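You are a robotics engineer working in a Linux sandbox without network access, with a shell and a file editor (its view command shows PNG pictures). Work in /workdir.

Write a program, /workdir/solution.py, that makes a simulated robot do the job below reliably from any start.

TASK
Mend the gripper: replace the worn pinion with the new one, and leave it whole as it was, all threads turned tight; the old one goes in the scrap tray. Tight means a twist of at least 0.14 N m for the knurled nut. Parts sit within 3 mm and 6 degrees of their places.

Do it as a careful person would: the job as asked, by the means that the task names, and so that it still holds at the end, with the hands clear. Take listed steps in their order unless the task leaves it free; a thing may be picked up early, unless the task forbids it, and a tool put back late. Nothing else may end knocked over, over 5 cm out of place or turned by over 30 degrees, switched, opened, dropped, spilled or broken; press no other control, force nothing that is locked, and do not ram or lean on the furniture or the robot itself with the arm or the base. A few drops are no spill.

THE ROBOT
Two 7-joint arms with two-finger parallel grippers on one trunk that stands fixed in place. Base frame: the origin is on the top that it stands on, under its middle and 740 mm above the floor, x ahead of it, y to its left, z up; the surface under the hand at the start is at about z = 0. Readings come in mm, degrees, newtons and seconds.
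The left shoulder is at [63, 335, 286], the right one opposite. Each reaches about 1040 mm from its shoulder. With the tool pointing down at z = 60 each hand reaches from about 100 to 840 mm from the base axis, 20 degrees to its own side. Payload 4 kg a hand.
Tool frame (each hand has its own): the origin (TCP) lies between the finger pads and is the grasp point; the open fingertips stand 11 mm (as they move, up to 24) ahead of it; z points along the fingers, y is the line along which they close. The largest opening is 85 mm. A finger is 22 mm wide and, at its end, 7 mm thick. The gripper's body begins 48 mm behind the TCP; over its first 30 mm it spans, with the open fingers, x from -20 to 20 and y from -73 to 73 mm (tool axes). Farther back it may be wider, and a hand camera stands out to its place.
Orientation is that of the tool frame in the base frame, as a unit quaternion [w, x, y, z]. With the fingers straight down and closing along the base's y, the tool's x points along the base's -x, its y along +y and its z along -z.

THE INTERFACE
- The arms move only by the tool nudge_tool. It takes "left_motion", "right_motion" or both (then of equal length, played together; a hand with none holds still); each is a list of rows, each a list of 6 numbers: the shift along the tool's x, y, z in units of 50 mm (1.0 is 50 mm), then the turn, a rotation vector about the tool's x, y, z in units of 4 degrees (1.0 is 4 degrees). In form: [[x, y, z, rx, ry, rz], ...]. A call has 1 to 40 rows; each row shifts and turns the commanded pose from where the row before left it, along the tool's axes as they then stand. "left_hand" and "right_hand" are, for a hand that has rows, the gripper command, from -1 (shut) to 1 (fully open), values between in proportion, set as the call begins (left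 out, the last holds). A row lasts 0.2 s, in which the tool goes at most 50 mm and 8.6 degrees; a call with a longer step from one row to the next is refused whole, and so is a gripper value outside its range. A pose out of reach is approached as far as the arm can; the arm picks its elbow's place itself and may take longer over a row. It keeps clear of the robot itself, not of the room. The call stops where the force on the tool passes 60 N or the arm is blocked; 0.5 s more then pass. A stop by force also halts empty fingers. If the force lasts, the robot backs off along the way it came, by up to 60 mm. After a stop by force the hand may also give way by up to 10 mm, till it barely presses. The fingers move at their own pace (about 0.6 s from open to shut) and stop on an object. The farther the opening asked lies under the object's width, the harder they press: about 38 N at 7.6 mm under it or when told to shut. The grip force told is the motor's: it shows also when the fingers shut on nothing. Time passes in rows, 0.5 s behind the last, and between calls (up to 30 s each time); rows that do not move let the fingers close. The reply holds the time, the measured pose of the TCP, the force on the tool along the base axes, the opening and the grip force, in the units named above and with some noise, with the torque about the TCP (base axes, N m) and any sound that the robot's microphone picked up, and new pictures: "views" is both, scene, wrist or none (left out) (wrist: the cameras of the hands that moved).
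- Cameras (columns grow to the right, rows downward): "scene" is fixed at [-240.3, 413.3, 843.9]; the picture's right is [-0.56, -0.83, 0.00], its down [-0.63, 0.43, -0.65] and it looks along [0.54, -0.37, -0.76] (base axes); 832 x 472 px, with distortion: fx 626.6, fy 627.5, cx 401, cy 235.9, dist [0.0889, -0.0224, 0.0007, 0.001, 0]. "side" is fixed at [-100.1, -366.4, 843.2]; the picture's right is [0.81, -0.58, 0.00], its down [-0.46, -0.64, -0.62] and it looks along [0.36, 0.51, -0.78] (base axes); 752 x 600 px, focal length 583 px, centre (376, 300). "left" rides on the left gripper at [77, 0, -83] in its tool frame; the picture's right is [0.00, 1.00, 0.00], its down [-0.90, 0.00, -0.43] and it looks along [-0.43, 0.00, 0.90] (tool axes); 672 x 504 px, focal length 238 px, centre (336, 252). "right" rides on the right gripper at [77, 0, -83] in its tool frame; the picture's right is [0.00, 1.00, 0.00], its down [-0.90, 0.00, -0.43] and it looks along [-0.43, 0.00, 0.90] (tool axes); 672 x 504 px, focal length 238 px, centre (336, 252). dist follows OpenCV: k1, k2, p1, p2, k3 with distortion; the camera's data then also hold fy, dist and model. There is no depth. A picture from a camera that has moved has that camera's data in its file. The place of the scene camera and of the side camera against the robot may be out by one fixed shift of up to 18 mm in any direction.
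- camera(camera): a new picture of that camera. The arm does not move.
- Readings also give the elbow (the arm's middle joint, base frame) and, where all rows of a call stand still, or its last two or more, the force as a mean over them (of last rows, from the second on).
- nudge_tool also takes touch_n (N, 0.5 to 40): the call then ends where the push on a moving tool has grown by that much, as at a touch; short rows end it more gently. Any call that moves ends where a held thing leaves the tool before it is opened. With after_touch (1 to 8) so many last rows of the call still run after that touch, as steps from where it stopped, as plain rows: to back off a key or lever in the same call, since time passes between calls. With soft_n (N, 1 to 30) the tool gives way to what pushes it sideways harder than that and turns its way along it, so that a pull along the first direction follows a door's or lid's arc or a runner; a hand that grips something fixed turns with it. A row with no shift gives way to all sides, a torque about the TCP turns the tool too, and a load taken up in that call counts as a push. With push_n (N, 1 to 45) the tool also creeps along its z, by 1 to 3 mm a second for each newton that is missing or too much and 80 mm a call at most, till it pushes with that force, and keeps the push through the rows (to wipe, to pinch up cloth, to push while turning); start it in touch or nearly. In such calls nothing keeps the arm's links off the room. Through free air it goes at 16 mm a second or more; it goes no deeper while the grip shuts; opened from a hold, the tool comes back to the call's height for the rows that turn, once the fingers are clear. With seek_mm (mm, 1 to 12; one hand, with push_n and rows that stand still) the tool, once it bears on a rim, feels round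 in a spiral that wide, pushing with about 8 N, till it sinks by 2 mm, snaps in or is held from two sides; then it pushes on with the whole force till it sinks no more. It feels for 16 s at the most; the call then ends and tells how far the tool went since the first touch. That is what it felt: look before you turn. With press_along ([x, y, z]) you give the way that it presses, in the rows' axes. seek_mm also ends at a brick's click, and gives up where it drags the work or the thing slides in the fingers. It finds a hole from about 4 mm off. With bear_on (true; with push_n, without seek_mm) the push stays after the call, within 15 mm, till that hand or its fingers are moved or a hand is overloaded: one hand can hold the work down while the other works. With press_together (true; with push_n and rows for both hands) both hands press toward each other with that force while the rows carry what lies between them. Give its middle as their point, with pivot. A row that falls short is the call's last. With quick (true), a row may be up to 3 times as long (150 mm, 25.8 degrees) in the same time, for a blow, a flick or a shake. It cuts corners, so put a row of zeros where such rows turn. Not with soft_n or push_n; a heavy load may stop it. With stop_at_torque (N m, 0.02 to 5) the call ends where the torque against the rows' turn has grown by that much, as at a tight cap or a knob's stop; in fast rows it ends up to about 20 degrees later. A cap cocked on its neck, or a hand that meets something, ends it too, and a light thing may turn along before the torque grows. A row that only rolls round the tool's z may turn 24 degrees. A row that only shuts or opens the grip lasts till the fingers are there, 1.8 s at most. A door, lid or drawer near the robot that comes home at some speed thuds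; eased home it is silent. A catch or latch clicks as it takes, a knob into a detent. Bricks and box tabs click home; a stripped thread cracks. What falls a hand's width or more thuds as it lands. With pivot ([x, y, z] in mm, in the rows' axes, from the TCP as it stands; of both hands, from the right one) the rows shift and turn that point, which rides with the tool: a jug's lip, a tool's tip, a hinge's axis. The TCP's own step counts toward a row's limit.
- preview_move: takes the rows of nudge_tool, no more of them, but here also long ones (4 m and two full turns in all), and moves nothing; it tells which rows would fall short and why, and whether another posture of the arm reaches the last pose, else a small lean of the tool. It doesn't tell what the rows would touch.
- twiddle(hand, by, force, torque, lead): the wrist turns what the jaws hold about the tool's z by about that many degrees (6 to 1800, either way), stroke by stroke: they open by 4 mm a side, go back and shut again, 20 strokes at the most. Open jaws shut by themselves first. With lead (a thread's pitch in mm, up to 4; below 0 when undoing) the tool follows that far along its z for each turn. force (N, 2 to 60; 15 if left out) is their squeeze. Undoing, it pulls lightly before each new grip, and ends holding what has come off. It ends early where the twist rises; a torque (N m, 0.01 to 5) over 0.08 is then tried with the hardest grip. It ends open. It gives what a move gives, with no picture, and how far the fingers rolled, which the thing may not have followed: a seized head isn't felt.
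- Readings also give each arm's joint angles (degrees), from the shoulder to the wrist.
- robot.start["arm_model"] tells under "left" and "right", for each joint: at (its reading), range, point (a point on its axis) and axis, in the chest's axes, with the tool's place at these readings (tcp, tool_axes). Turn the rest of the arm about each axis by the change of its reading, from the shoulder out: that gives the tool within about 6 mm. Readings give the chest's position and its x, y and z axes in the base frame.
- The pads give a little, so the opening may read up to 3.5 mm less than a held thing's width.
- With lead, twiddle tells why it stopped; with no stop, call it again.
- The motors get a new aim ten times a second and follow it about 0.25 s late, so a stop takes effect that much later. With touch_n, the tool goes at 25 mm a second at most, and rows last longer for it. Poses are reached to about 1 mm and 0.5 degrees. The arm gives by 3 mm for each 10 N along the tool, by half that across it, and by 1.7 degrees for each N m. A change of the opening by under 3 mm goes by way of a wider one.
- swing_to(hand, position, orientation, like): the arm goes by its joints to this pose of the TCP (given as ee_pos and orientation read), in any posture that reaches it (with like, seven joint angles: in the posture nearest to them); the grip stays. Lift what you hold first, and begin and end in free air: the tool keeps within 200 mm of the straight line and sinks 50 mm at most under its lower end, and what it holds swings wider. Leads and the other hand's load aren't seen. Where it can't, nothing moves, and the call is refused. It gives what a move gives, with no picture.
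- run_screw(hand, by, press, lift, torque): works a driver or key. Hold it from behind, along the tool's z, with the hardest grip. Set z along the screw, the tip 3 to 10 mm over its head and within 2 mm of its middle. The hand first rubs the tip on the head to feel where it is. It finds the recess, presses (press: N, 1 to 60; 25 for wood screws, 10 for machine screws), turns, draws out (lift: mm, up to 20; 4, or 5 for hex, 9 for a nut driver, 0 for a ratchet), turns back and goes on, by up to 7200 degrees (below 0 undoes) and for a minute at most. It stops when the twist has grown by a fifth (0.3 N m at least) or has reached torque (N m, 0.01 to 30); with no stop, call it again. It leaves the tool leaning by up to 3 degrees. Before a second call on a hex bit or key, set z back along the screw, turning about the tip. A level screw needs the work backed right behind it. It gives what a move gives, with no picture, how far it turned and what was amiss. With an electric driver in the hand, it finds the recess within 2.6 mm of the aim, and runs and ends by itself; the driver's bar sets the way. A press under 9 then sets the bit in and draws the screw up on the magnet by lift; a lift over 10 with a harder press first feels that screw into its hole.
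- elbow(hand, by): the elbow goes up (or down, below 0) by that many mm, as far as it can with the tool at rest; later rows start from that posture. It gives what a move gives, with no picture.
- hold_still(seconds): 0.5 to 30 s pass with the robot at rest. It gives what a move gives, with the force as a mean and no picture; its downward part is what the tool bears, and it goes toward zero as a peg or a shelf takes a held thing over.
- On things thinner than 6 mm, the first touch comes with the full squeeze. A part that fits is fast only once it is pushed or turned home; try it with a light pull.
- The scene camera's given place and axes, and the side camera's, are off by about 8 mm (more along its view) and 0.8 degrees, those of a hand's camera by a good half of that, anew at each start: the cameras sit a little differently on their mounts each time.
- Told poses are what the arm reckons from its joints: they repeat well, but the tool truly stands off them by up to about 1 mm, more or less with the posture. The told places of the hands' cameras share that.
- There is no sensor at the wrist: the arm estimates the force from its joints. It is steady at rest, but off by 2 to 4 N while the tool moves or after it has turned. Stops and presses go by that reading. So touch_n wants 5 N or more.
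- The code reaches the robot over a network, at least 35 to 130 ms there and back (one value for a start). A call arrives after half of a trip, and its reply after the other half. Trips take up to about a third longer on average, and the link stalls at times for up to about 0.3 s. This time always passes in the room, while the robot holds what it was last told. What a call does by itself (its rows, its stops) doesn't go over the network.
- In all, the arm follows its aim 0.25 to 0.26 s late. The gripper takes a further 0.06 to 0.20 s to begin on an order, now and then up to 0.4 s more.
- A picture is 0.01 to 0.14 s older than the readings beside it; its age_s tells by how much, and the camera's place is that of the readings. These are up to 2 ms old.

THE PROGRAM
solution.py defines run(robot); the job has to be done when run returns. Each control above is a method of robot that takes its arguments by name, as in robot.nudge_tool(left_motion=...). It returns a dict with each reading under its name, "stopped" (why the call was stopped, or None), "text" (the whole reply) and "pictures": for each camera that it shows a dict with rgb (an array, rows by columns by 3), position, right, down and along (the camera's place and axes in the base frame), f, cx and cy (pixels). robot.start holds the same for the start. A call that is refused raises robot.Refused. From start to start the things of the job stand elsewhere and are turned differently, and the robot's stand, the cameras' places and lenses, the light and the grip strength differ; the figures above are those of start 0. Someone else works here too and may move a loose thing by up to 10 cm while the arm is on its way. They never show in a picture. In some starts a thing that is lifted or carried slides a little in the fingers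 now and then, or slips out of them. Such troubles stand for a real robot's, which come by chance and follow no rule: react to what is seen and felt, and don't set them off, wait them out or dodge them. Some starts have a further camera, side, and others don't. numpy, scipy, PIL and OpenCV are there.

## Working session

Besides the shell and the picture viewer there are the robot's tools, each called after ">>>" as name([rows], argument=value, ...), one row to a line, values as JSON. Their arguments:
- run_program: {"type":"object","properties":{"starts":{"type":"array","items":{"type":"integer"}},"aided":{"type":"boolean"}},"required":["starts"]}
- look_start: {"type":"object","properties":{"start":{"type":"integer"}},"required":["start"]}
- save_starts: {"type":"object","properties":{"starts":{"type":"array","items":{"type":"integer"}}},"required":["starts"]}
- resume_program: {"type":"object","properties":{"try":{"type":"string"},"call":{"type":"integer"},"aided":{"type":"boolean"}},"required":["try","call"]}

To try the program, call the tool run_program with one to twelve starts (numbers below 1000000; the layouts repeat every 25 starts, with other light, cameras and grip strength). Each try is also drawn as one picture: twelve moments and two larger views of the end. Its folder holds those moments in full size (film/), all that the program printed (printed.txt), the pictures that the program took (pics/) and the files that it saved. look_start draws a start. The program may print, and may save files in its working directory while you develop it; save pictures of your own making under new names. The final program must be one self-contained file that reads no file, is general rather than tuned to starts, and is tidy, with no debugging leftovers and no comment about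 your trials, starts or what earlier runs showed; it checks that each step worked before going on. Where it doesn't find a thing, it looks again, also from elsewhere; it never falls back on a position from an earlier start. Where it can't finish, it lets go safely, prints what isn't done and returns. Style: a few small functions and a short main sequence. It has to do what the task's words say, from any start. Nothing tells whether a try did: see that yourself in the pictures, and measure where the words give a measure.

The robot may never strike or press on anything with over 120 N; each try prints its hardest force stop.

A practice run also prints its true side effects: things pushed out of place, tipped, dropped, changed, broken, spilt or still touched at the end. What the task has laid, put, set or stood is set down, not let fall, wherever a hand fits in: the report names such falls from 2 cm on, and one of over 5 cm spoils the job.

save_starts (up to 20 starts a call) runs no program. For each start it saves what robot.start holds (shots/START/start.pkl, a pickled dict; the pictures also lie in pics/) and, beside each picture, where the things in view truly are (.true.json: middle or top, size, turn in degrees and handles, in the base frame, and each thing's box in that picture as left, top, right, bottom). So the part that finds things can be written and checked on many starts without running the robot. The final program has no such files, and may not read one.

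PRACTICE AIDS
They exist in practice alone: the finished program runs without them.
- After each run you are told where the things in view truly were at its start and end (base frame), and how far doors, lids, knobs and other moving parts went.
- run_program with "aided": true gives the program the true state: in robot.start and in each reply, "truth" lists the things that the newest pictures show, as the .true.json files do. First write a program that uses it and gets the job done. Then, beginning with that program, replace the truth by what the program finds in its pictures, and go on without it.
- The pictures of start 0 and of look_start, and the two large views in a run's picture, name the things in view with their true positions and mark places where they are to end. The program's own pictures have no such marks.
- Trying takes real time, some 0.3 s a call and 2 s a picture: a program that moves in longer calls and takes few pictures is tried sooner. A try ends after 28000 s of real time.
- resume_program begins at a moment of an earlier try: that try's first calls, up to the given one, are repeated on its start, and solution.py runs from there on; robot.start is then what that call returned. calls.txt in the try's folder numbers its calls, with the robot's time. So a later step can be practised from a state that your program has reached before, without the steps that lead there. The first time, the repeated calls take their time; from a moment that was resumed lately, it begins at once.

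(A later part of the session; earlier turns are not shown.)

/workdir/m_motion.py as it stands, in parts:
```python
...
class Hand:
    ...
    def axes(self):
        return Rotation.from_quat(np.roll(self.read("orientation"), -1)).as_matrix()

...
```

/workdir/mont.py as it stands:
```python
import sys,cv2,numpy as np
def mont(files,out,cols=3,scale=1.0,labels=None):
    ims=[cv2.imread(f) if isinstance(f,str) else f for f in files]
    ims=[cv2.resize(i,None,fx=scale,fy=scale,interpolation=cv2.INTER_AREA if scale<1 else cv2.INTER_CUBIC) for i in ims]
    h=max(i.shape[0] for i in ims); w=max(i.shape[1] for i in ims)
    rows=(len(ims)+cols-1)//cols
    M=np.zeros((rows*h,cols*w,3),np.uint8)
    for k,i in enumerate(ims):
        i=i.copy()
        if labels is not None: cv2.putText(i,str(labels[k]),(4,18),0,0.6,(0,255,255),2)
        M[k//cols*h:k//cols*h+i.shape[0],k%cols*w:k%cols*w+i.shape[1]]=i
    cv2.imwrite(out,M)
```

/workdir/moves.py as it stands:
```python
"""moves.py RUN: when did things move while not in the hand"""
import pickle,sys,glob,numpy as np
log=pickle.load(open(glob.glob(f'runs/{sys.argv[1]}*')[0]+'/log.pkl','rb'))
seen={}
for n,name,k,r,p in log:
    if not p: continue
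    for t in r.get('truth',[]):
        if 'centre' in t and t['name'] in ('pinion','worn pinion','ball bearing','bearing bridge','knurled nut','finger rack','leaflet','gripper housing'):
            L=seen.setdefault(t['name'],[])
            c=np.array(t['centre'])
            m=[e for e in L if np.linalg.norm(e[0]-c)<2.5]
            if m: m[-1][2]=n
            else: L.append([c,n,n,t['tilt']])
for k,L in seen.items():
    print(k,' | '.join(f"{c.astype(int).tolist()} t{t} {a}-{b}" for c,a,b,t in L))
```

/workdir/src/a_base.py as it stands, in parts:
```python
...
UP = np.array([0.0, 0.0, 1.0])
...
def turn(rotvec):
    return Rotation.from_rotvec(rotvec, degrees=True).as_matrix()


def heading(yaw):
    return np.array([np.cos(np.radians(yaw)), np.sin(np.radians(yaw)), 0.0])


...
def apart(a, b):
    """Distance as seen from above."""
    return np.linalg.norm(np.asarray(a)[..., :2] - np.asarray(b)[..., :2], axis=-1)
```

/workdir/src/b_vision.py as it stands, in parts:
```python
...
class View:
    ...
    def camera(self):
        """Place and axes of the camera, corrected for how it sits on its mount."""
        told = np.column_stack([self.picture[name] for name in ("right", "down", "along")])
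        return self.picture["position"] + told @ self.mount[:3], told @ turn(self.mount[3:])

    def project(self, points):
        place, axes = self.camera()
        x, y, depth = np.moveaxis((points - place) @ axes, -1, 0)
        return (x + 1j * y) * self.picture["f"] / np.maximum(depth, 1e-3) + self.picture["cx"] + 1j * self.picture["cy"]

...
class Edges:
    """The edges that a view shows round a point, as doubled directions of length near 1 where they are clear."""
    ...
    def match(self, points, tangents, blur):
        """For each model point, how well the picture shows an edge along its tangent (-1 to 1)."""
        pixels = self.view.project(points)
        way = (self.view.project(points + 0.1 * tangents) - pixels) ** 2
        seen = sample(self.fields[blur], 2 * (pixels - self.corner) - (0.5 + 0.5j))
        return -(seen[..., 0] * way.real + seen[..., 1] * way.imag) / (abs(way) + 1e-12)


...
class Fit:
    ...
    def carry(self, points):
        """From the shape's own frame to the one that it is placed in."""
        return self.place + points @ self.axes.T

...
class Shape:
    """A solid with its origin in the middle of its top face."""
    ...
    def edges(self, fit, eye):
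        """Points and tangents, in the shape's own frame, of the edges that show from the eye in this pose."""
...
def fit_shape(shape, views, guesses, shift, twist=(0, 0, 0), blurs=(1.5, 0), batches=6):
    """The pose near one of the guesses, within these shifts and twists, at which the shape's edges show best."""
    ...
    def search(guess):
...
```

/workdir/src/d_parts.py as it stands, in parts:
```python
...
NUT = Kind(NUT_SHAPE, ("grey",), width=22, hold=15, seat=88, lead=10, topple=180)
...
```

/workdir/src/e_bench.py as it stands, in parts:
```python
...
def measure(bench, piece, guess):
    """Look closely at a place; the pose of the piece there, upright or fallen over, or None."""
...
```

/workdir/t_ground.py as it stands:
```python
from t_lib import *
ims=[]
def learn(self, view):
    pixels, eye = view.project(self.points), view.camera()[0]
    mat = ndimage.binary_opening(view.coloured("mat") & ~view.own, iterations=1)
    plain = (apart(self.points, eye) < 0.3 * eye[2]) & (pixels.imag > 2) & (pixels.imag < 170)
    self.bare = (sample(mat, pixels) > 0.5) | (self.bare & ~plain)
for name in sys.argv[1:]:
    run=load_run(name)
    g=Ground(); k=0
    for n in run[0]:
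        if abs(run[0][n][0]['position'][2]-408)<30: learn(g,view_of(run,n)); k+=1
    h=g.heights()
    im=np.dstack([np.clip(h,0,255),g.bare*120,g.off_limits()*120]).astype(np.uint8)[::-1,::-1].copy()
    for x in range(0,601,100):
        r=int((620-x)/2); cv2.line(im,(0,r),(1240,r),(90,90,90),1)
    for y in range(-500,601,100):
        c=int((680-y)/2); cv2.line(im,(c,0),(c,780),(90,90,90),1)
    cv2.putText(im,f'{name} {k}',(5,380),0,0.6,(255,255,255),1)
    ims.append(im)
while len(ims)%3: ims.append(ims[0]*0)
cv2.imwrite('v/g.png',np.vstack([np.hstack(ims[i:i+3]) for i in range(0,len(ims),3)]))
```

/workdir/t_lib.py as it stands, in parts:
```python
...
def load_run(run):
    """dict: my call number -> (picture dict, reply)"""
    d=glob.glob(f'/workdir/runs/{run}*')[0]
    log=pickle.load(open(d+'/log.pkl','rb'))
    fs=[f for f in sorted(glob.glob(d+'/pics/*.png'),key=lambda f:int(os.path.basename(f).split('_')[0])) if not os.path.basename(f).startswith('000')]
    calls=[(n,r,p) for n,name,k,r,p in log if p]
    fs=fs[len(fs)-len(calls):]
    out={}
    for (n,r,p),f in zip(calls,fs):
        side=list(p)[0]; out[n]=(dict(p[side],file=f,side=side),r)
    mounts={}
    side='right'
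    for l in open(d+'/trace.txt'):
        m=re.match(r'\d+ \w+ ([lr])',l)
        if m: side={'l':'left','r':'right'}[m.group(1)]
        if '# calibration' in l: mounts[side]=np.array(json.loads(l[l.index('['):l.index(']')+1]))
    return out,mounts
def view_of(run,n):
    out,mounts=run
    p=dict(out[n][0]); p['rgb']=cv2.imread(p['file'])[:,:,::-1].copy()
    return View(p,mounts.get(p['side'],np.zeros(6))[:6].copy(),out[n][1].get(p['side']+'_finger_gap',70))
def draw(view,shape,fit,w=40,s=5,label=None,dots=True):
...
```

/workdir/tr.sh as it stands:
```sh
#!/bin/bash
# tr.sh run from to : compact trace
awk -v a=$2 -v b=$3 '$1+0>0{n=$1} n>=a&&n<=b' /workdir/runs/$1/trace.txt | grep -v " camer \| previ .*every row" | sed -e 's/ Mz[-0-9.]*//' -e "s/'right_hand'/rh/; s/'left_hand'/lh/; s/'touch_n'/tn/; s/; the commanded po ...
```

```bash
cd /workdir; for s in 6 1; do echo == $s; python moves.py 018_start$s | grep nut; grep -n "#" runs/018_start$s/trace.txt | grep -A60 "slide_on bridge" | cut -c1-190 | head -50; done
```

```text
== 6
knurled nut [191, 34, 73] t0 7-46 | [259, 64, 73] t0 7-99 | [309, 124, 15] t0 99-282 | [167, 171, 15] t0 153-1959 | [337, 71, 15] t180 285-303 | [286, 239, 11] t90 328-360 | [316, 102, 11] t90 373-1959
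326:   # slide_on bridge [224.44, 49.49, 83.9, -100.82, 0.0, 0.0] -0.2
330:   # seen_at bridge [224.33, 48.9, 70.0] [0.09, 1.06, 0.0] 0.45 TRUE [225.0, 49.0, 61.0] yaw -66.0 tilt 0
337:   # upright first nut [298.78, 112.54, 38.87] 0.0 0.11
338:   # blob [278.0, 94.0, 28.0] 0.029999999329447746
339:   # locate first nut [308.0, 124.0, 30.0] [308.0, 124.0, 30.0] 124.04 0.0 None TRUE [337.0, 71.0, 15.0] yaw -156.0 tilt 180
340:   # guess first nut [312.1, 124.42, 21.0] 2.48
347:   # upright first nut [300.7, 113.49, 32.73] 0.0 0.08
348:   # blob [282.1, 94.42, 33.0] 0.0
349:   # locate first nut [312.1, 124.42, 30.0] [312.1, 124.42, 30.0] -20.78 0.0 None TRUE [337.0, 71.0, 15.0] yaw -156.0 tilt 180
350:   # guess first nut [337.23, 71.41, 21.0] 36.1
357:   # upright first nut [337.68, 73.67, 18.67] 0.0 0.23
358:   # blob [334.73, 71.41, 13.0] 0.7699999809265137
362:   # tumbled first nut [335.88, 70.83, -0.9] [0.0, -0.02, -1.0] 0.42
363:   # locate first nut [337.23, 71.41, 30.0] [335.88, 70.83, -0.9] 3.33 179.05 0.42 TRUE [337.0, 71.0, 15.0] yaw -156.0 tilt 180
374:   # set_down first nut [288.0, 170.0, 0.0] 18.0
375:   # MISHAP first nut something is in the way
380:   # set_down first nut [224.0, 202.0, 0.0] 10.9
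389:   # set_down first nut [286.0, 240.0, 0.0] 6.2
393:   # seen_at first nut [286.0, 240.0, 30.0] [2.14, -0.23, 0.0] 0.15 TRUE [286.0, 239.0, 11.0] yaw 180.0 tilt 90
405:   # upright first nut [292.62, 234.24, 18.36] 0.0 0.15
406:   # blob [286.0, 242.5, 15.5] 0.9599999785423279
410:   # tumbled first nut [285.67, 254.07, 7.63] [0.02, 0.99, -0.11] 0.31
411:   # locate first nut [286.0, 240.0, 30.0] [285.67, 254.07, 7.63] -0.77 96.56 0.31 TRUE [286.0, 239.0, 11.0] yaw 180.0 tilt 90
418:   # upright first nut [285.23, 253.32, 9.08] 96.56 0.22
419:   # blob [285.67, 241.57, 15.5] 0.9300000071525574
423:   # tumbled first nut [285.62, 253.95, 9.36] [0.04, 1.0, -0.06] 0.29
424:   # locate first nut [285.67, 254.07, 7.63] [285.67, 254.07, 7.63] -0.77 96.56 None TRUE [286.0, 239.0, 11.0] yaw 180.0 tilt 90
425:   # guess first nut [286.14, 243.59, 21.0] 6.3
432:   # upright first nut [286.02, 252.83, 22.44] 0.0 0.17
433:   # blob [286.14, 241.09, 15.5] 0.9300000071525574
437:   # tumbled first nut [285.5, 254.44, 9.8] [0.02, 1.0, -0.01] 0.31
438:   # locate first nut [286.14, 243.59, 30.0] [285.5, 254.44, 9.8] 135.3 90.78 0.31 TRUE [286.0, 239.0, 11.0] yaw 180.0 tilt 90
449:   # set_down first nut [316.0, 104.0, 0.0] -0.15
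453:   # seen_at first nut [316.0, 104.0, 30.0] [-3.75, 3.87, 0.0] 0.13 TRUE [316.0, 102.0, 11.0] yaw 150.0 tilt 90
460:   # upright first nut [322.66, 112.1, 18.28] 0.0 0.16
461:   # blob [316.0, 104.0, 13.0] 0.9800000190734863
465:   # tumbled first nut [323.7, 116.3, 11.08] [0.47, 0.87, 0.12] 0.32
466:   # locate first nut [316.0, 104.0, 30.0] [323.7, 116.3, 11.08] 149.84 82.93 0.32 TRUE [316.0, 102.0, 11.0] yaw 150.0 tilt 90
473:   # upright first nut [323.04, 116.47, 10.12] 82.93 0.26
474:   # blob [316.2, 103.8, 15.5] 0.9399999976158142
478:   # tumbled first nut [322.97, 114.92, 9.17] [0.51, 0.86, -0.07] 0.31
479:   # locate first nut [323.7, 116.3, 12.01] [322.97, 114.92, 9.17] 148.55 93.9 0.31 TRUE [316.0, 102.0, 11.0] yaw 150.0 tilt 90
490:   # set_down first nut [316.0, 104.0, 0.0] 0.62
494:   # seen_at first nut [316.0, 104.0, 30.0] [-3.55, 5.85, 0.0] 0.15 TRUE [318.0, 103.0, 11.0] yaw 167.0 tilt 90
501:   # upright first nut [324.9, 95.99, 21.58] 0.0 0.15
502:   # blob [318.5, 106.5, 15.5] 1.0099999904632568
506:   # tumbled first nut [323.81, 115.67, 4.61] [0.25, 0.89, -0.38] 0.28
507:   # locate first nut [316.0, 104.0, 30.0] [316.0, 104.0, 30.0] 165.2 0.0 None TRUE [318.0, 103.0, 11.0] yaw 167.0 tilt 90
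508:   # guess first nut [314.17, 105.83, 21.0] 1.55
515:   # upright first nut [320.64, 115.65, 20.84] 0.0 0.17
== 1
knurled nut [100, 47, 73] t0 7-371 | [172, 31, 73] t0 7-371 | [239, 20, 15] t0 98-261 | [226, -44, 15] t0 152-319 | [100, 47, 90] t1 271-271 | [172, 30, 89] t0 329-329
292:   # slide_on bridge [162.11, 69.0, 83.3, -131.72, 0.0, 0.0] 4.3
297:   # seen_at bridge [162.05, 68.93, 70.0] [0.31, -0.95, 0.0] 0.4 TRUE [163.0, 68.0, 61.0] yaw -97.0 tilt 0
304:   # upright first nut [194.01, 202.85, 29.68] 0.0 0.46
305:   # locate first nut [194.0, 202.0, 30.0] [194.01, 202.85, 29.68] 97.52 0.0 0.46 TRUE [194.0, 202.0, 15.0] yaw -177.0 tilt 0
317:   # seen_at first nut [125.05, 73.78, 104.3] [-0.38, 0.04, 0.0] 0.25 TRUE [125.0, 73.0, 89.0] yaw -171.0 tilt 1
318:   # in_hand True
320:   # slide_on first nut [125.31, 73.25, 100.8, -99.2, 0.0, 0.0] 0.2
362:   # seen_at first nut [125.31, 73.26, 88.0] [0.23, 0.64, 0.0] 0.4 TRUE [125.0, 73.0, 73.0] yaw 154.0 tilt 0
369:   # upright second nut [242.06, -39.68, 40.19] 0.0 0.06
370:   # blob [222.0, -16.0, 35.5] 0.07000000029802322
371:   # locate second nut [252.0, -46.0, 30.0] [252.0, -46.0, 30.0] 92.76 0.0 None TRUE [256.0, 40.0, 10.0] yaw 177.0 tilt 78
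372:   # guess second nut [252.54, 41.07, 21.0] 52.24
379:   # upright second nut [244.23, 33.39, 33.27] 0.0 0.13
380:   # blob [255.04, 41.07, 15.5] 0.9200000166893005
384:   # tumbled second nut [261.61, 54.36, 16.57] [0.15, 0.96, 0.23] 0.29
385:   # locate second nut [252.54, 41.07, 30.0] [252.54, 41.07, 30.0] 75.4 0.0 None TRUE [256.0, 40.0, 10.0] yaw 177.0 tilt 78
386:   # guess second nut [115.82, 2.0, 21.0] 128.3
393:   # upright second nut [124.76, 2.06, 19.57] 0.0 0.23
394:   # blob [113.32, 4.5, 10.5] 1.0
398:   # tumbled second nut [126.82, 0.58, 23.61] [0.69, -0.03, 0.73] 0.22
399:   # locate second nut [115.82, 2.0, 30.0] [115.82, 2.0, 30.0] 80.17 0.0 None TRUE [125.0, 73.0, 73.0] yaw 154.0 tilt 0
403:   # guess second nut [220.62, 38.23, 21.0] 149.47
410:   # upright second nut [221.07, 36.72, 27.9] 0.0 0.13
411:   # blob [250.62, 43.23, 20.5] 0.7400000095367432
415:   # tumbled second nut [261.65, 53.93, 18.97] [0.17, 0.94, 0.29] 0.24
416:   # locate second nut [220.62, 38.23, 30.0] [220.62, 38.23, 30.0] -47.75 0.0 None TRUE [256.0, 40.0, 10.0] yaw 177.0 tilt 78
417:   # guess second nut [176.42, -168.15, 21.0] 165.48
424:   # upright second nut [181.48, -162.78, 35.17] 0.0 0.15
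425:   # blob [171.42, -155.65, 3.0] 0.8299999833106995
429:   # tumbled second nut [167.17, -161.94, 17.22] [-0.73, 0.0, 0.69] 0.21
430:   # locate second nut [176.42, -168.15, 30.0] [176.42, -168.15, 30.0] -89.74 0.0 None TRUE [256.0, 40.0, 10.0] yaw 177.0 tilt 78
434:   # guess second nut [91.26, 69.79, 21.0] 152.2
441:   # upright second nut [80.92, 62.86, 41.35] 0.0 0.08
442:   # blob [113.76, 87.29, 15.5] 0.7099999785423279
446:   # tumbled second nut [125.04, 83.59, 28.66] [0.3, -0.38, 0.88] 0.21
447:   # locate second nut [91.26, 69.79, 30.0] [91.26, 69.79, 30.0] 16.35 0.0 None TRUE [125.0, 73.0, 73.0] yaw 154.0 tilt 0
448:   # guess second nut [183.98, -149.41, 21.0] 174.26
455:   # upright second nut [183.83, -148.92, 32.05] 0.0 0.13
456:   # blob [171.48, -154.41, 3.0] 0.8199999928474426
461:   # tumbled second nut [167.16, -174.62, 0.77] [-0.11, -0.83, -0.54] 0.29
462:   # locate second nut [183.98, -149.41, 30.0] [183.98, -149.41, 30.0] 89.9 0.0 None TRUE [256.0, 40.0, 10.0] yaw 177.0 tilt 78
463:   # guess second nut [227.7, 523.9, 21.0] 175.22
470:   # upright second nut [221.33, 530.16, 35.13] 0.0 0.05
471:   # blob [235.2, 553.9, 35.5] 0.25999999046325684
475:   # tumbled second nut [246.11, 550.45, 58.5] [0.02, 0.8, 0.6] 0.05
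476:   # locate second nut [227.7, 523.9, 30.0] [227.7, 523.9, 30.0] 95.4 0.0 None TRUE [125.0, 73.0, 73.0] yaw 154.0 tilt 0
477:   # guess second nut [145.75, 35.09, 21.0] 180.2
485:   # upright second nut [147.54, 34.17, 39.05] 0.0 0.16
486:   # blob [118.25, 5.09, 20.5] 0.7099999785423279
490:   # tumbled second nut [107.73, -3.58, 8.71] [-0.74, 0.03, -0.67] 0.24
```

```bash
cd /workdir && for s in 11 13; do echo == $s; grep "#" runs/018_start$s/trace.txt | grep -v lid | cut -c1-190 | head -30; done; sed -i 's/^def learn.*/def learn(self, view): return self.learn(view)\ndef _learn(self, view):/' t_ground.py; python t_ground.py 018_start11 018_start13 018_start1
```

```text
== 11
   # calibration [-2.05, 1.25, -1.42, -0.02, 0.63, -0.33, 197.69, -13.04, -4.4] 0.21 2.05
   # guess new pinion [79.48, 53.69, 15.4] 0.0
   # upright new pinion [77.62, 55.61, 16.55] 0.0 0.23
   # blob [76.98, 63.69, 23.0] 0.25
   # locate new pinion [79.48, 53.69, 22.0] [79.48, 53.69, 22.0] -25.3 0.0 None TRUE [77.0, 57.0, 11.0] yaw -145.0 tilt 0
   # guess new pinion [151.0, 26.92, 15.4] 181.08
   # upright new pinion [138.98, 22.51, 22.1] 0.0 0.08
   # blob [153.5, 9.42, 95.5] 0.1899999976158142
   # locate new pinion [151.0, 26.92, 22.0] [151.0, 26.92, 22.0] 65.65 0.0 None TRUE [77.0, 57.0, 11.0] yaw -145.0 tilt 0
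   # calibration [8.85, 2.26, 1.43, 0.19, 0.2, -0.35, 198.35, -12.99, -4.44] 0.23 1.8
== 13
   # calibration [-2.83, -1.69, -1.96, -0.18, 0.85, 0.33, 201.69, 80.75, -7.83] 0.21 1.42
   # guess new pinion [68.42, 55.96, 15.4] 0.0
   # upright new pinion [63.8, 57.21, 15.86] 0.0 0.21
   # blob [63.42, 58.46, 3.0] 0.23999999463558197
   # locate new pinion [68.42, 55.96, 22.0] [68.42, 55.96, 22.0] -32.23 0.0 None TRUE [65.0, 60.0, 11.0] yaw 6.0 tilt 0
   # calibration [2.03, -1.16, -5.74, -0.4, -0.09, 0.07, 202.61, 80.25, -7.84] 0.2 1.51
```

View /workdir/v/g.png

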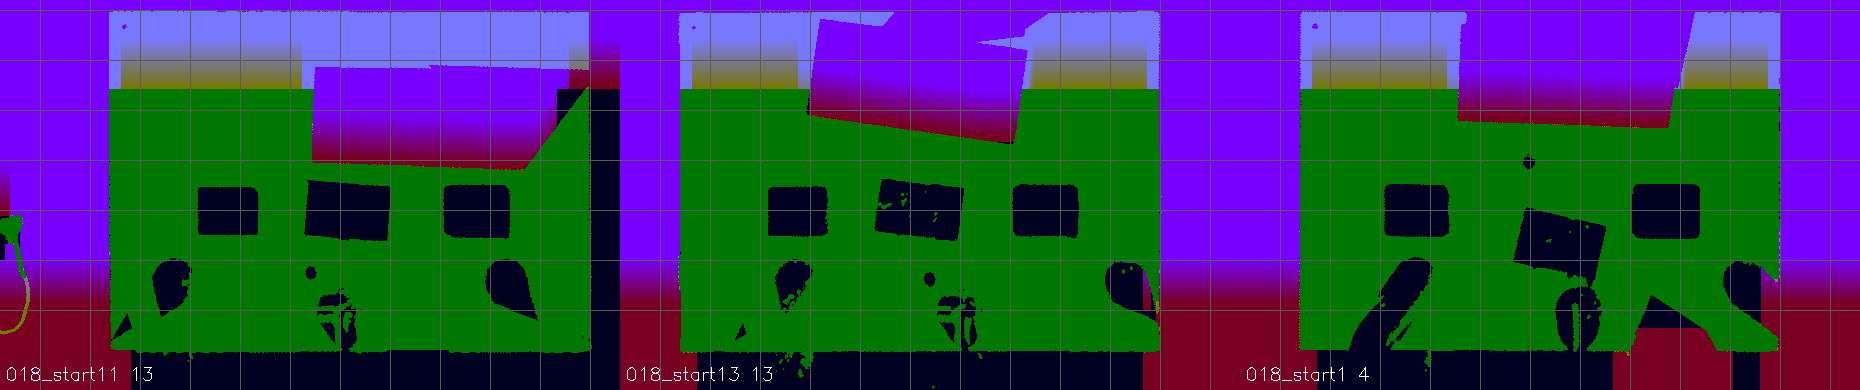

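```bash
cd /workdir && sed -i "s#d=glob.glob(f'/workdir/runs/{run}\*')\[0\]#d=f'/workdir/runs/{run}'#" t_lib.py && sed -i "s#glob.glob(f'runs/{sys.argv\[1\]}\*')\[0\]#f'runs/{sys.argv[1]}'#" moves.py && J=1 W=170 ./tr.sh 018_start11 37 48; J=1 W=170 ./tr.sh 018_start13 37 48; grep -n camer runs/018_start1[13]/trace.txt | awk '$1~/:(3[89]|4[0-9])$/' | head
```

```text
37 r7 {rh: 1.0} t53.3 [158.8,-10.3,135.1] [176.8,0.0,0.0] F[4.5,4.4,-3.6] g85.2/0.0 J[70,18,-4,122,2,40,-78]
   # lid [198.52, -13.65, 68.73] -5.04 0.55
   # calibration [-2.05, 1.25, -1.42, -0.02, 0.63, -0.33, 197.69, -13.04, -4.4] 0.21 2.05
   # guess new pinion [79.48, 53.69, 15.4] 0.0
40 r13 {rh: 0.65} t57.7 [80.1,53.8,152.2] [-89.9,-0.1,0.1] F[2.7,4.5,-2.3] g70.4/0.1 J[67,24,-27,111,14,48,-11]
43 r15 {rh: 0.65} t61.8 [127.2,-6.3,92.2] [14.9,0.2,0.0] F[1.2,0.4,-2.0] g70.1/0.1 J[42,34,-50,124,41,40,75]
   # upright new pinion [77.62, 55.61, 16.55] 0.0 0.23
   # blob [76.98, 63.69, 23.0] 0.25
   # locate new pinion [79.48, 53.69, 22.0] [79.48, 53.69, 22.0] -25.3 0.0 None TRUE [77.0, 57.0, 11.0] yaw -145.0 tilt 0
46 r19 {rh: 0.65} t66.8 [250.9,30.0,325.2] [-117.8,0.1,-0.1] F[3.7,5.6,-3.0] g70.4/0.1 J[40,16,-29,87,8,79,-7]
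   # lid [200.62, 80.25, 70.07] -7.77 0.5
   # calibration [-2.83, -1.69, -1.96, -0.18, 0.85, 0.33, 201.69, 80.75, -7.83] 0.21 1.42
   # guess new pinion [68.42, 55.96, 15.4] 0.0
39 r13 {rh: 0.65} t50.2 [69.0,55.2,152.0] [-90.2,-0.1,0.2] F[2.1,0.0,3.9] g70.0/0.0 J[63,26,-36,110,20,50,-19]
42 r15 {rh: 0.65} t54.1 [115.3,-5.0,91.3] [15.1,0.0,0.0] F[-0.7,0.7,-0.6] g70.0/0.0 J[40,38,-58,124,48,44,66]
   # upright new pinion [63.8, 57.21, 15.86] 0.0 0.21
   # blob [63.42, 58.46, 3.0] 0.23999999463558197
   # locate new pinion [68.42, 55.96, 22.0] [68.42, 55.96, 22.0] -32.23 0.0 None TRUE [65.0, 60.0, 11.0] yaw 6.0 tilt 0
45 r19 {rh: 0.65} t58.8 [199.5,129.3,325.0] [-106.9,-14.8,0.1] F[2.3,1.2,3.2] g70.3/0.0 J[60,38,-29,54,15,105,-11]
46 elbow r0 {'by': 9.71} t59.9 [199.8,129.6,325.3] [-106.8,-14.9,-0.0] F[3.5,0.5,2.7] g70.3/0.0 J[63,38,-22,54,11,105,-8]
runs/018_start11/trace.txt:45:38 camer r0  
runs/018_start11/trace.txt:51:41 camer r0  
runs/018_start11/trace.txt:54:44 camer r0  
runs/018_start11/trace.txt:60:47 camer r0  
runs/018_start13/trace.txt:50:40 camer r0  
runs/018_start13/trace.txt:53:43 camer r0  
runs/018_start13/trace.txt:60:47 camer r0  
```

```bash
cd /workdir && cat > t_show.py <<'EOF'
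"""t_show.py run:call:x,y,z ..."""
from t_lib import *
ims=[]
for a in sys.argv[1:]:
    r,n,p=a.split(':'); v=view_of(load_run(r),int(n)); c=v.project(np.array(eval(p),float))
    im=np.clip(v.rgb*1.6,0,255).astype(np.uint8)[:,:,::-1].copy()
    im[v.own & ~ndimage.binary_erosion(v.own)]=(0,255,255)
    cv2.circle(im,(int(c.real),int(c.imag)),35,(255,0,255),1); cv2.putText(im,a,(4,16),0,0.5,(0,255,255),1)
    ims.append(im)
while len(ims)%2: ims.append(ims[0]*0)
cv2.imwrite('v/m.png',np.vstack([np.hstack(ims[i:i+2]) for i in range(0,len(ims),2)]))
EOF
python t_show.py 018_start11:41:77,57,11 018_start11:44:77,57,11 018_start13:40:65,60,11 018_start13:43:65,60,11
```

```text
(no output)
```

View /workdir/v/m.png

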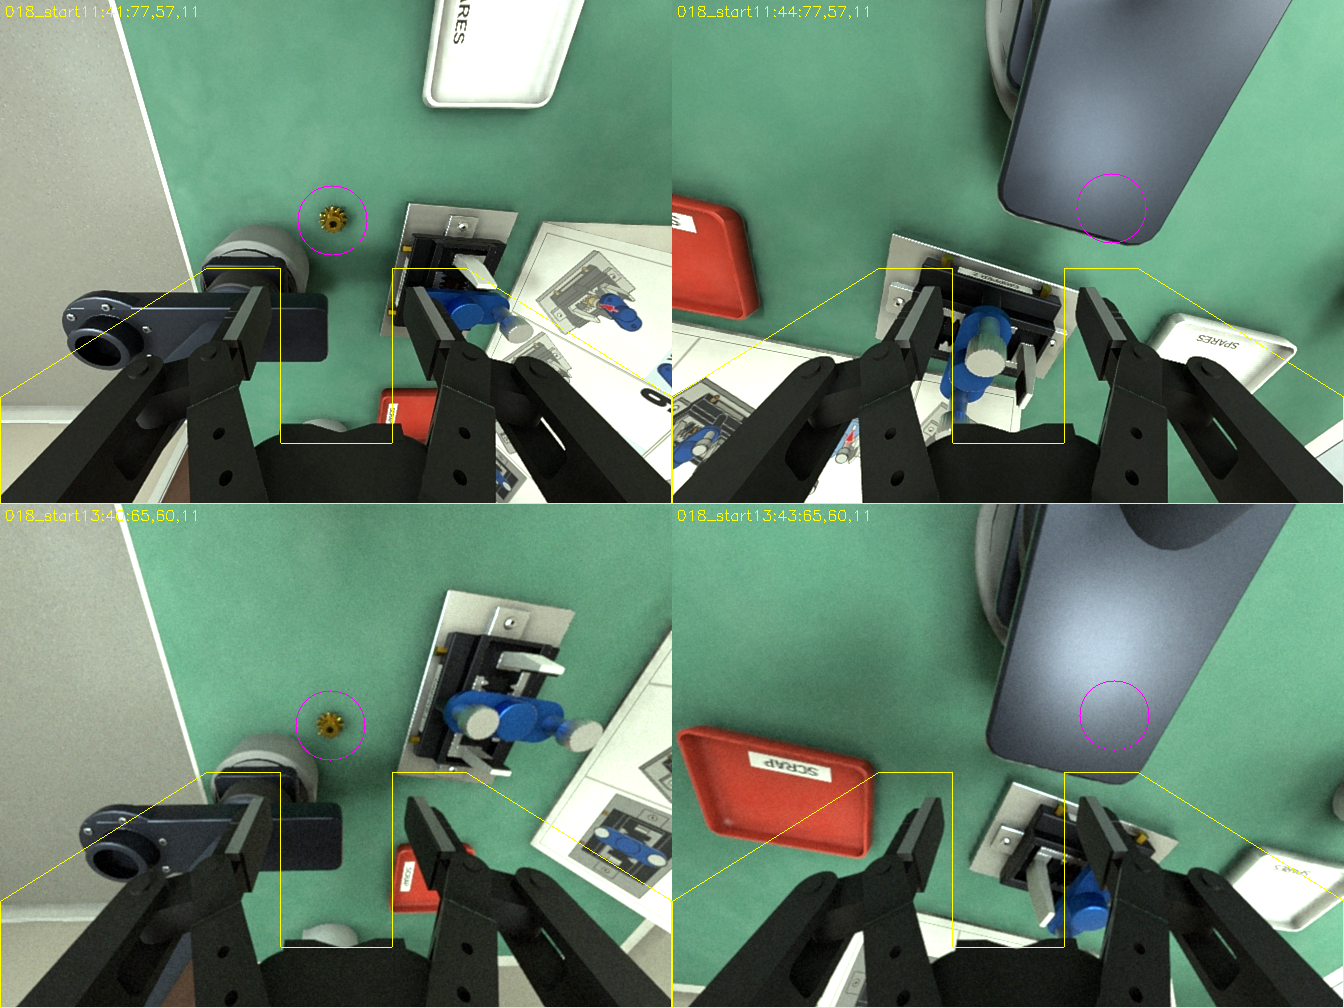

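```bash
cd /workdir && cat > t_tri.py <<'EOF'
from t_lib import *
def ray(v,u,w):
    p,A=v.camera(); d=A@np.array([(u-336)/238,(w-252)/238,1]); return p,d/np.linalg.norm(d)
def tri(rs):
    M=sum(np.eye(3)-np.outer(d,d) for p,d in rs); b=sum((np.eye(3)-np.outer(d,d))@p for p,d in rs); x=np.linalg.solve(M,b)
    return x,[round(float(np.linalg.norm(np.cross(x-p,d))),1) for p,d in rs]
r=load_run('018_start11'); a,b=view_of(r,41),view_of(r,44)
print(tri([ray(a,328,294),ray(b,480,250)]),tri([ray(a,328,362),ray(b,322,210)]))
r=load_run('018_start13'); c,d=view_of(r,40),view_of(r,43)
print(tri([ray(c,342,805-504),ray(d,472,790-504)]),tri([ray(c,342,870-504),ray(d,310,752-504)]))
def onz(r,z): p,d=r; return p+d*(z-p[2])/d[2]
print([onz(ray(a,*q),0) for q in [(255,226),(308,262),(203,262)]],[onz(ray(a,*q),100) for q in [(62,325),(200,294),(200,362)]])
EOF
python t_tri.py; cat > t_lying.py <<'EOF'
from t_lib import *
def cases(name,thing,upto=10**9,start=0):
    """(views, truth) for each measure() of a thing in a run"""
    out=[];cams=[]
    run=load_run(name)
    for l in open(f'runs/{name}/trace.txt'):
        m=re.match(r'(\d+) camer',l)
        if m: cams.append(int(m.group(1)))
        if '# upright' in l: first=cams[-2:]; k=len(cams)
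        m=re.search(r'# locate (.*?) (\[.*?\]) (\[.*?\]).*TRUE (\[.*\]) yaw (\S+) tilt (\S+)',l)
        if m and thing in m.group(1) and start<cams[-1]<upto:
            try: ns=first+cams[k:]
            except NameError: ns=cams[-3:]
            out.append((run,ns,np.array(eval(m.group(2))),np.array(eval(m.group(4))),float(m.group(5)),float(m.group(6))))
    return out
if __name__=='__main__':
    ims=[]
    for run,ns,g,c,yaw,tilt in cases('018_start6','nut',430,280)+cases('018_start1','nut',400,300):
        if apart(g,c)<25 and len(ns)==3:
            print(ns,g,c,yaw,tilt)
            ims+=[draw(view_of(run,n),None,Fit(c,np.eye(3)),w=40,s=3,dots=False,label=n) for n in ns]
    while len(ims)%6: ims.append(ims[0]*0)
    cv2.imwrite('v/m.png',np.vstack([np.hstack(ims[i:i+6]) for i in range(0,len(ims),6)]))
EOF
python t_lying.py
```

```text
(array([74.58, 32.86, 99.51]), [0.1, 0.1]) (array([ 73.99, -25.96, 106.33]), [0.5, 0.5])
(array([ 73.01,  33.4 , 103.36]), [0.2, 0.2]) (array([ 72.72, -26.89, 106.2 ]), [0.7, 0.7])
[array([-3.58, 47.16,  0.  ]), array([49.93,  5.04,  0.  ]), array([-67.16,   4.28,   0.  ])] [array([-120.66,    4.78,  100.  ]), array([-13.64,  32.82, 100.  ]), array([-29.21, -33.88, 100.  ])]
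[297, 300, 303] [337.23  71.41  30.  ] [337.  71.  15.] -156.0 180.0
[335, 339, 342] [286. 240.  30.] [286. 239.  11.] 180.0 90.0
[345, 348, 351] [285.67 254.07   7.63] [286. 239.  11.] 180.0 90.0
[354, 357, 360] [286.14 243.59  30.  ] [286. 239.  11.] 180.0 90.0
[376, 379, 382] [316. 104.  30.] [316. 102.  11.] 150.0 90.0
[385, 388, 391] [323.7  116.3   12.01] [316. 102.  11.] 150.0 90.0
[407, 410, 413] [316. 104.  30.] [318. 103.  11.] 167.0 90.0
[416, 419, 422] [314.17 105.83  30.  ] [318. 103.  11.] 167.0 90.0
[321, 324, 327] [252.54  41.07  30.  ] [256.  40.  10.] 177.0 78.0
```

View /workdir/v/m.png

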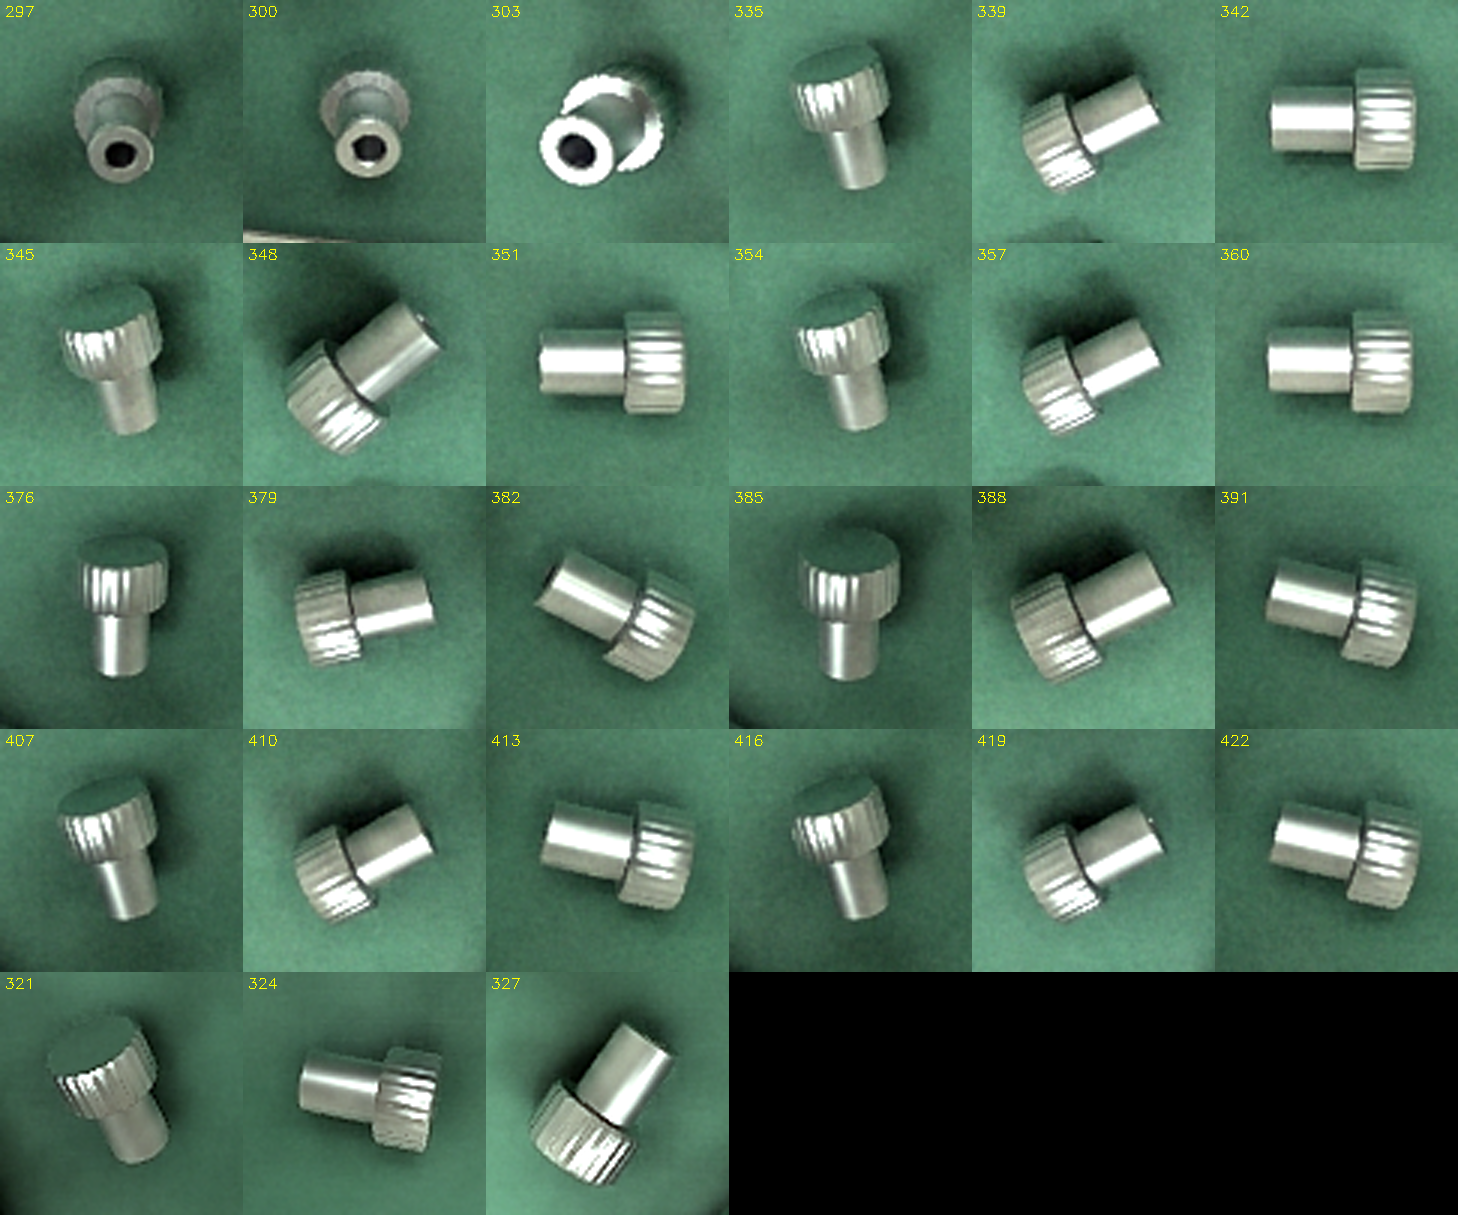

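```bash
cd /workdir && cat > t_dim2.py <<'EOF'
from t_lying import *
C=[c for c in cases('018_start6','nut',430,330)+cases('018_start1','nut',400,300)+cases('017_start9','nut',410,350) if apart(c[2],c[3])<25 and len(c[1])==3]
C=[C[i] for i in (0,1,3,5,7,8,9)]
data=[]
for run,ns,g,c,yaw,tilt in C:
    views=[view_of(run,n) for n in ns]
    best=None
    for w in (yaw+90,yaw-90):
        A=turn(tilt*heading(w+90))
        f=fit_shape(NUT.shape,views,[Fit(c+A[:,2]*15,A)],(2,2,1),(2,2,6),(1.5,0),batches=1)
        if best is None or f.match>best.match: best=f
    data.append((views,best)); print(c,yaw,tilt,best.carry(-UP*15),best.tilt,best.match)
def score(R,h,r,L):
    S=Shape([(R,0,0,-h,0),(r,0,0,-L,-h)],[(R,0,0,0)])
    return np.mean([fit_shape(S,v,[f],(1.5,1.5,1),(2,2,3),(0,),batches=1).match for v,f in data])
x=[10.6,14,7,30]; s=score(*x); print(x,s)
for step in (1,0.5,0.25):
    for i in (1,2,3,0):
        for d in (-step,step):
            while True:
                y=list(x); y[i]+=d; t=score(*y)
                if t>s+0.002: x,s=y,t; print(x,s)
                else: break
EOF
time python t_dim2.py
```

```text
[286. 239.  11.] 180.0 90.0 [285.44 240.08  10.13] 87.47516331149767 0.22953112959075606
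[286. 239.  11.] 180.0 90.0 [285.15 240.9   10.37] 88.54419893312227 0.2531681615853244
[316. 102.  11.] 150.0 90.0 [315.59 102.21   9.87] 89.32825043711942 0.2826689537702972
[318. 103.  11.] 167.0 90.0 [316.82 103.69  10.61] 91.42560885769781 0.2725736180703753
[256.  40.  10.] 177.0 78.0 [255.48  40.63   9.42] 78.4217062499597 0.24063916038968886
[348.  49.  10.] -153.0 78.0 [347.77  49.68   9.46] 79.82773282025006 0.05858544117602595
[348.  49.  10.] -153.0 78.0 [347.55  49.74   9.38] 79.98533453972219 0.0632683245721437
[10.6, 14, 7, 30] 0.22336814135015295
[10.6, 13, 7, 30] 0.24643471653487195
[10.6, 12, 7, 30] 0.2636556002042172
[10.6, 12, 7, 29] 0.26646653496147293
[10.6, 12, 7, 29.5] 0.2695597021258072
[10.6, 12, 6.75, 29.5] 0.27167928151019455
real	0m48.219s
user	0m47.856s
sys	0m1.880s
```

```bash
cd /workdir && cat > t_dim3.py <<'EOF'
from t_lying import *
C=[c for c in cases('018_start6','nut',430,330)+cases('018_start1','nut',400,300) if apart(c[2],c[3])<25 and len(c[1])==3]
S=Shape([(10.6,0,0,-12,0),(6.75,0,0,-29.7,-12)],[(10.6,0,0,0)])
ims=[]
for run,ns,g,c,yaw,tilt in [C[0],C[7]]:
    views=[view_of(run,n) for n in ns]
    fs=[]
    for w in (yaw+90,yaw-90):
        A=turn(tilt*heading(w+90)); fs.append(fit_shape(S,views,[Fit(c+A[:,2]*15,A)],(2,2,1),(2,2,6),(1.5,0),batches=1))
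    f=max(fs,key=lambda f:f.match); print(f.match)
    for v in views:
        im=draw(v,None,f,w=36,s=8,dots=False); cc=v.project(f.place); u,w_=int(cc.real),int(cc.imag)
        p,t=S.edges(f,v.camera()[0]); E=Edges(v,f.place,40,(0,)); m=E.match(f.carry(p),t@f.axes.T,0).ravel()
        print(len(p),m.mean())
        for q,k in zip(v.project(f.carry(p)),m):
            cv2.circle(im,(int(round((q.real-u+36.5)*8-.5)),int(round((q.imag-w_+36.5)*8-.5))),2,(0,int(255*max(k,0)),int(255*(1-max(k,0)))) if k>=0 else (255,0,0),-1)
        ims.append(im)
cv2.imwrite('v/m.png',np.vstack([np.hstack(ims[i:i+3]) for i in range(0,len(ims),3)]))
EOF
python t_dim3.py
```

```text
0.357585108796906
212 0.3498519567515559
221 0.3439755792878319
209 0.38127548889892665
0.3330118681550569
211 0.38597029949440365
222 0.3504396586692253
219 0.2743676643776804
```

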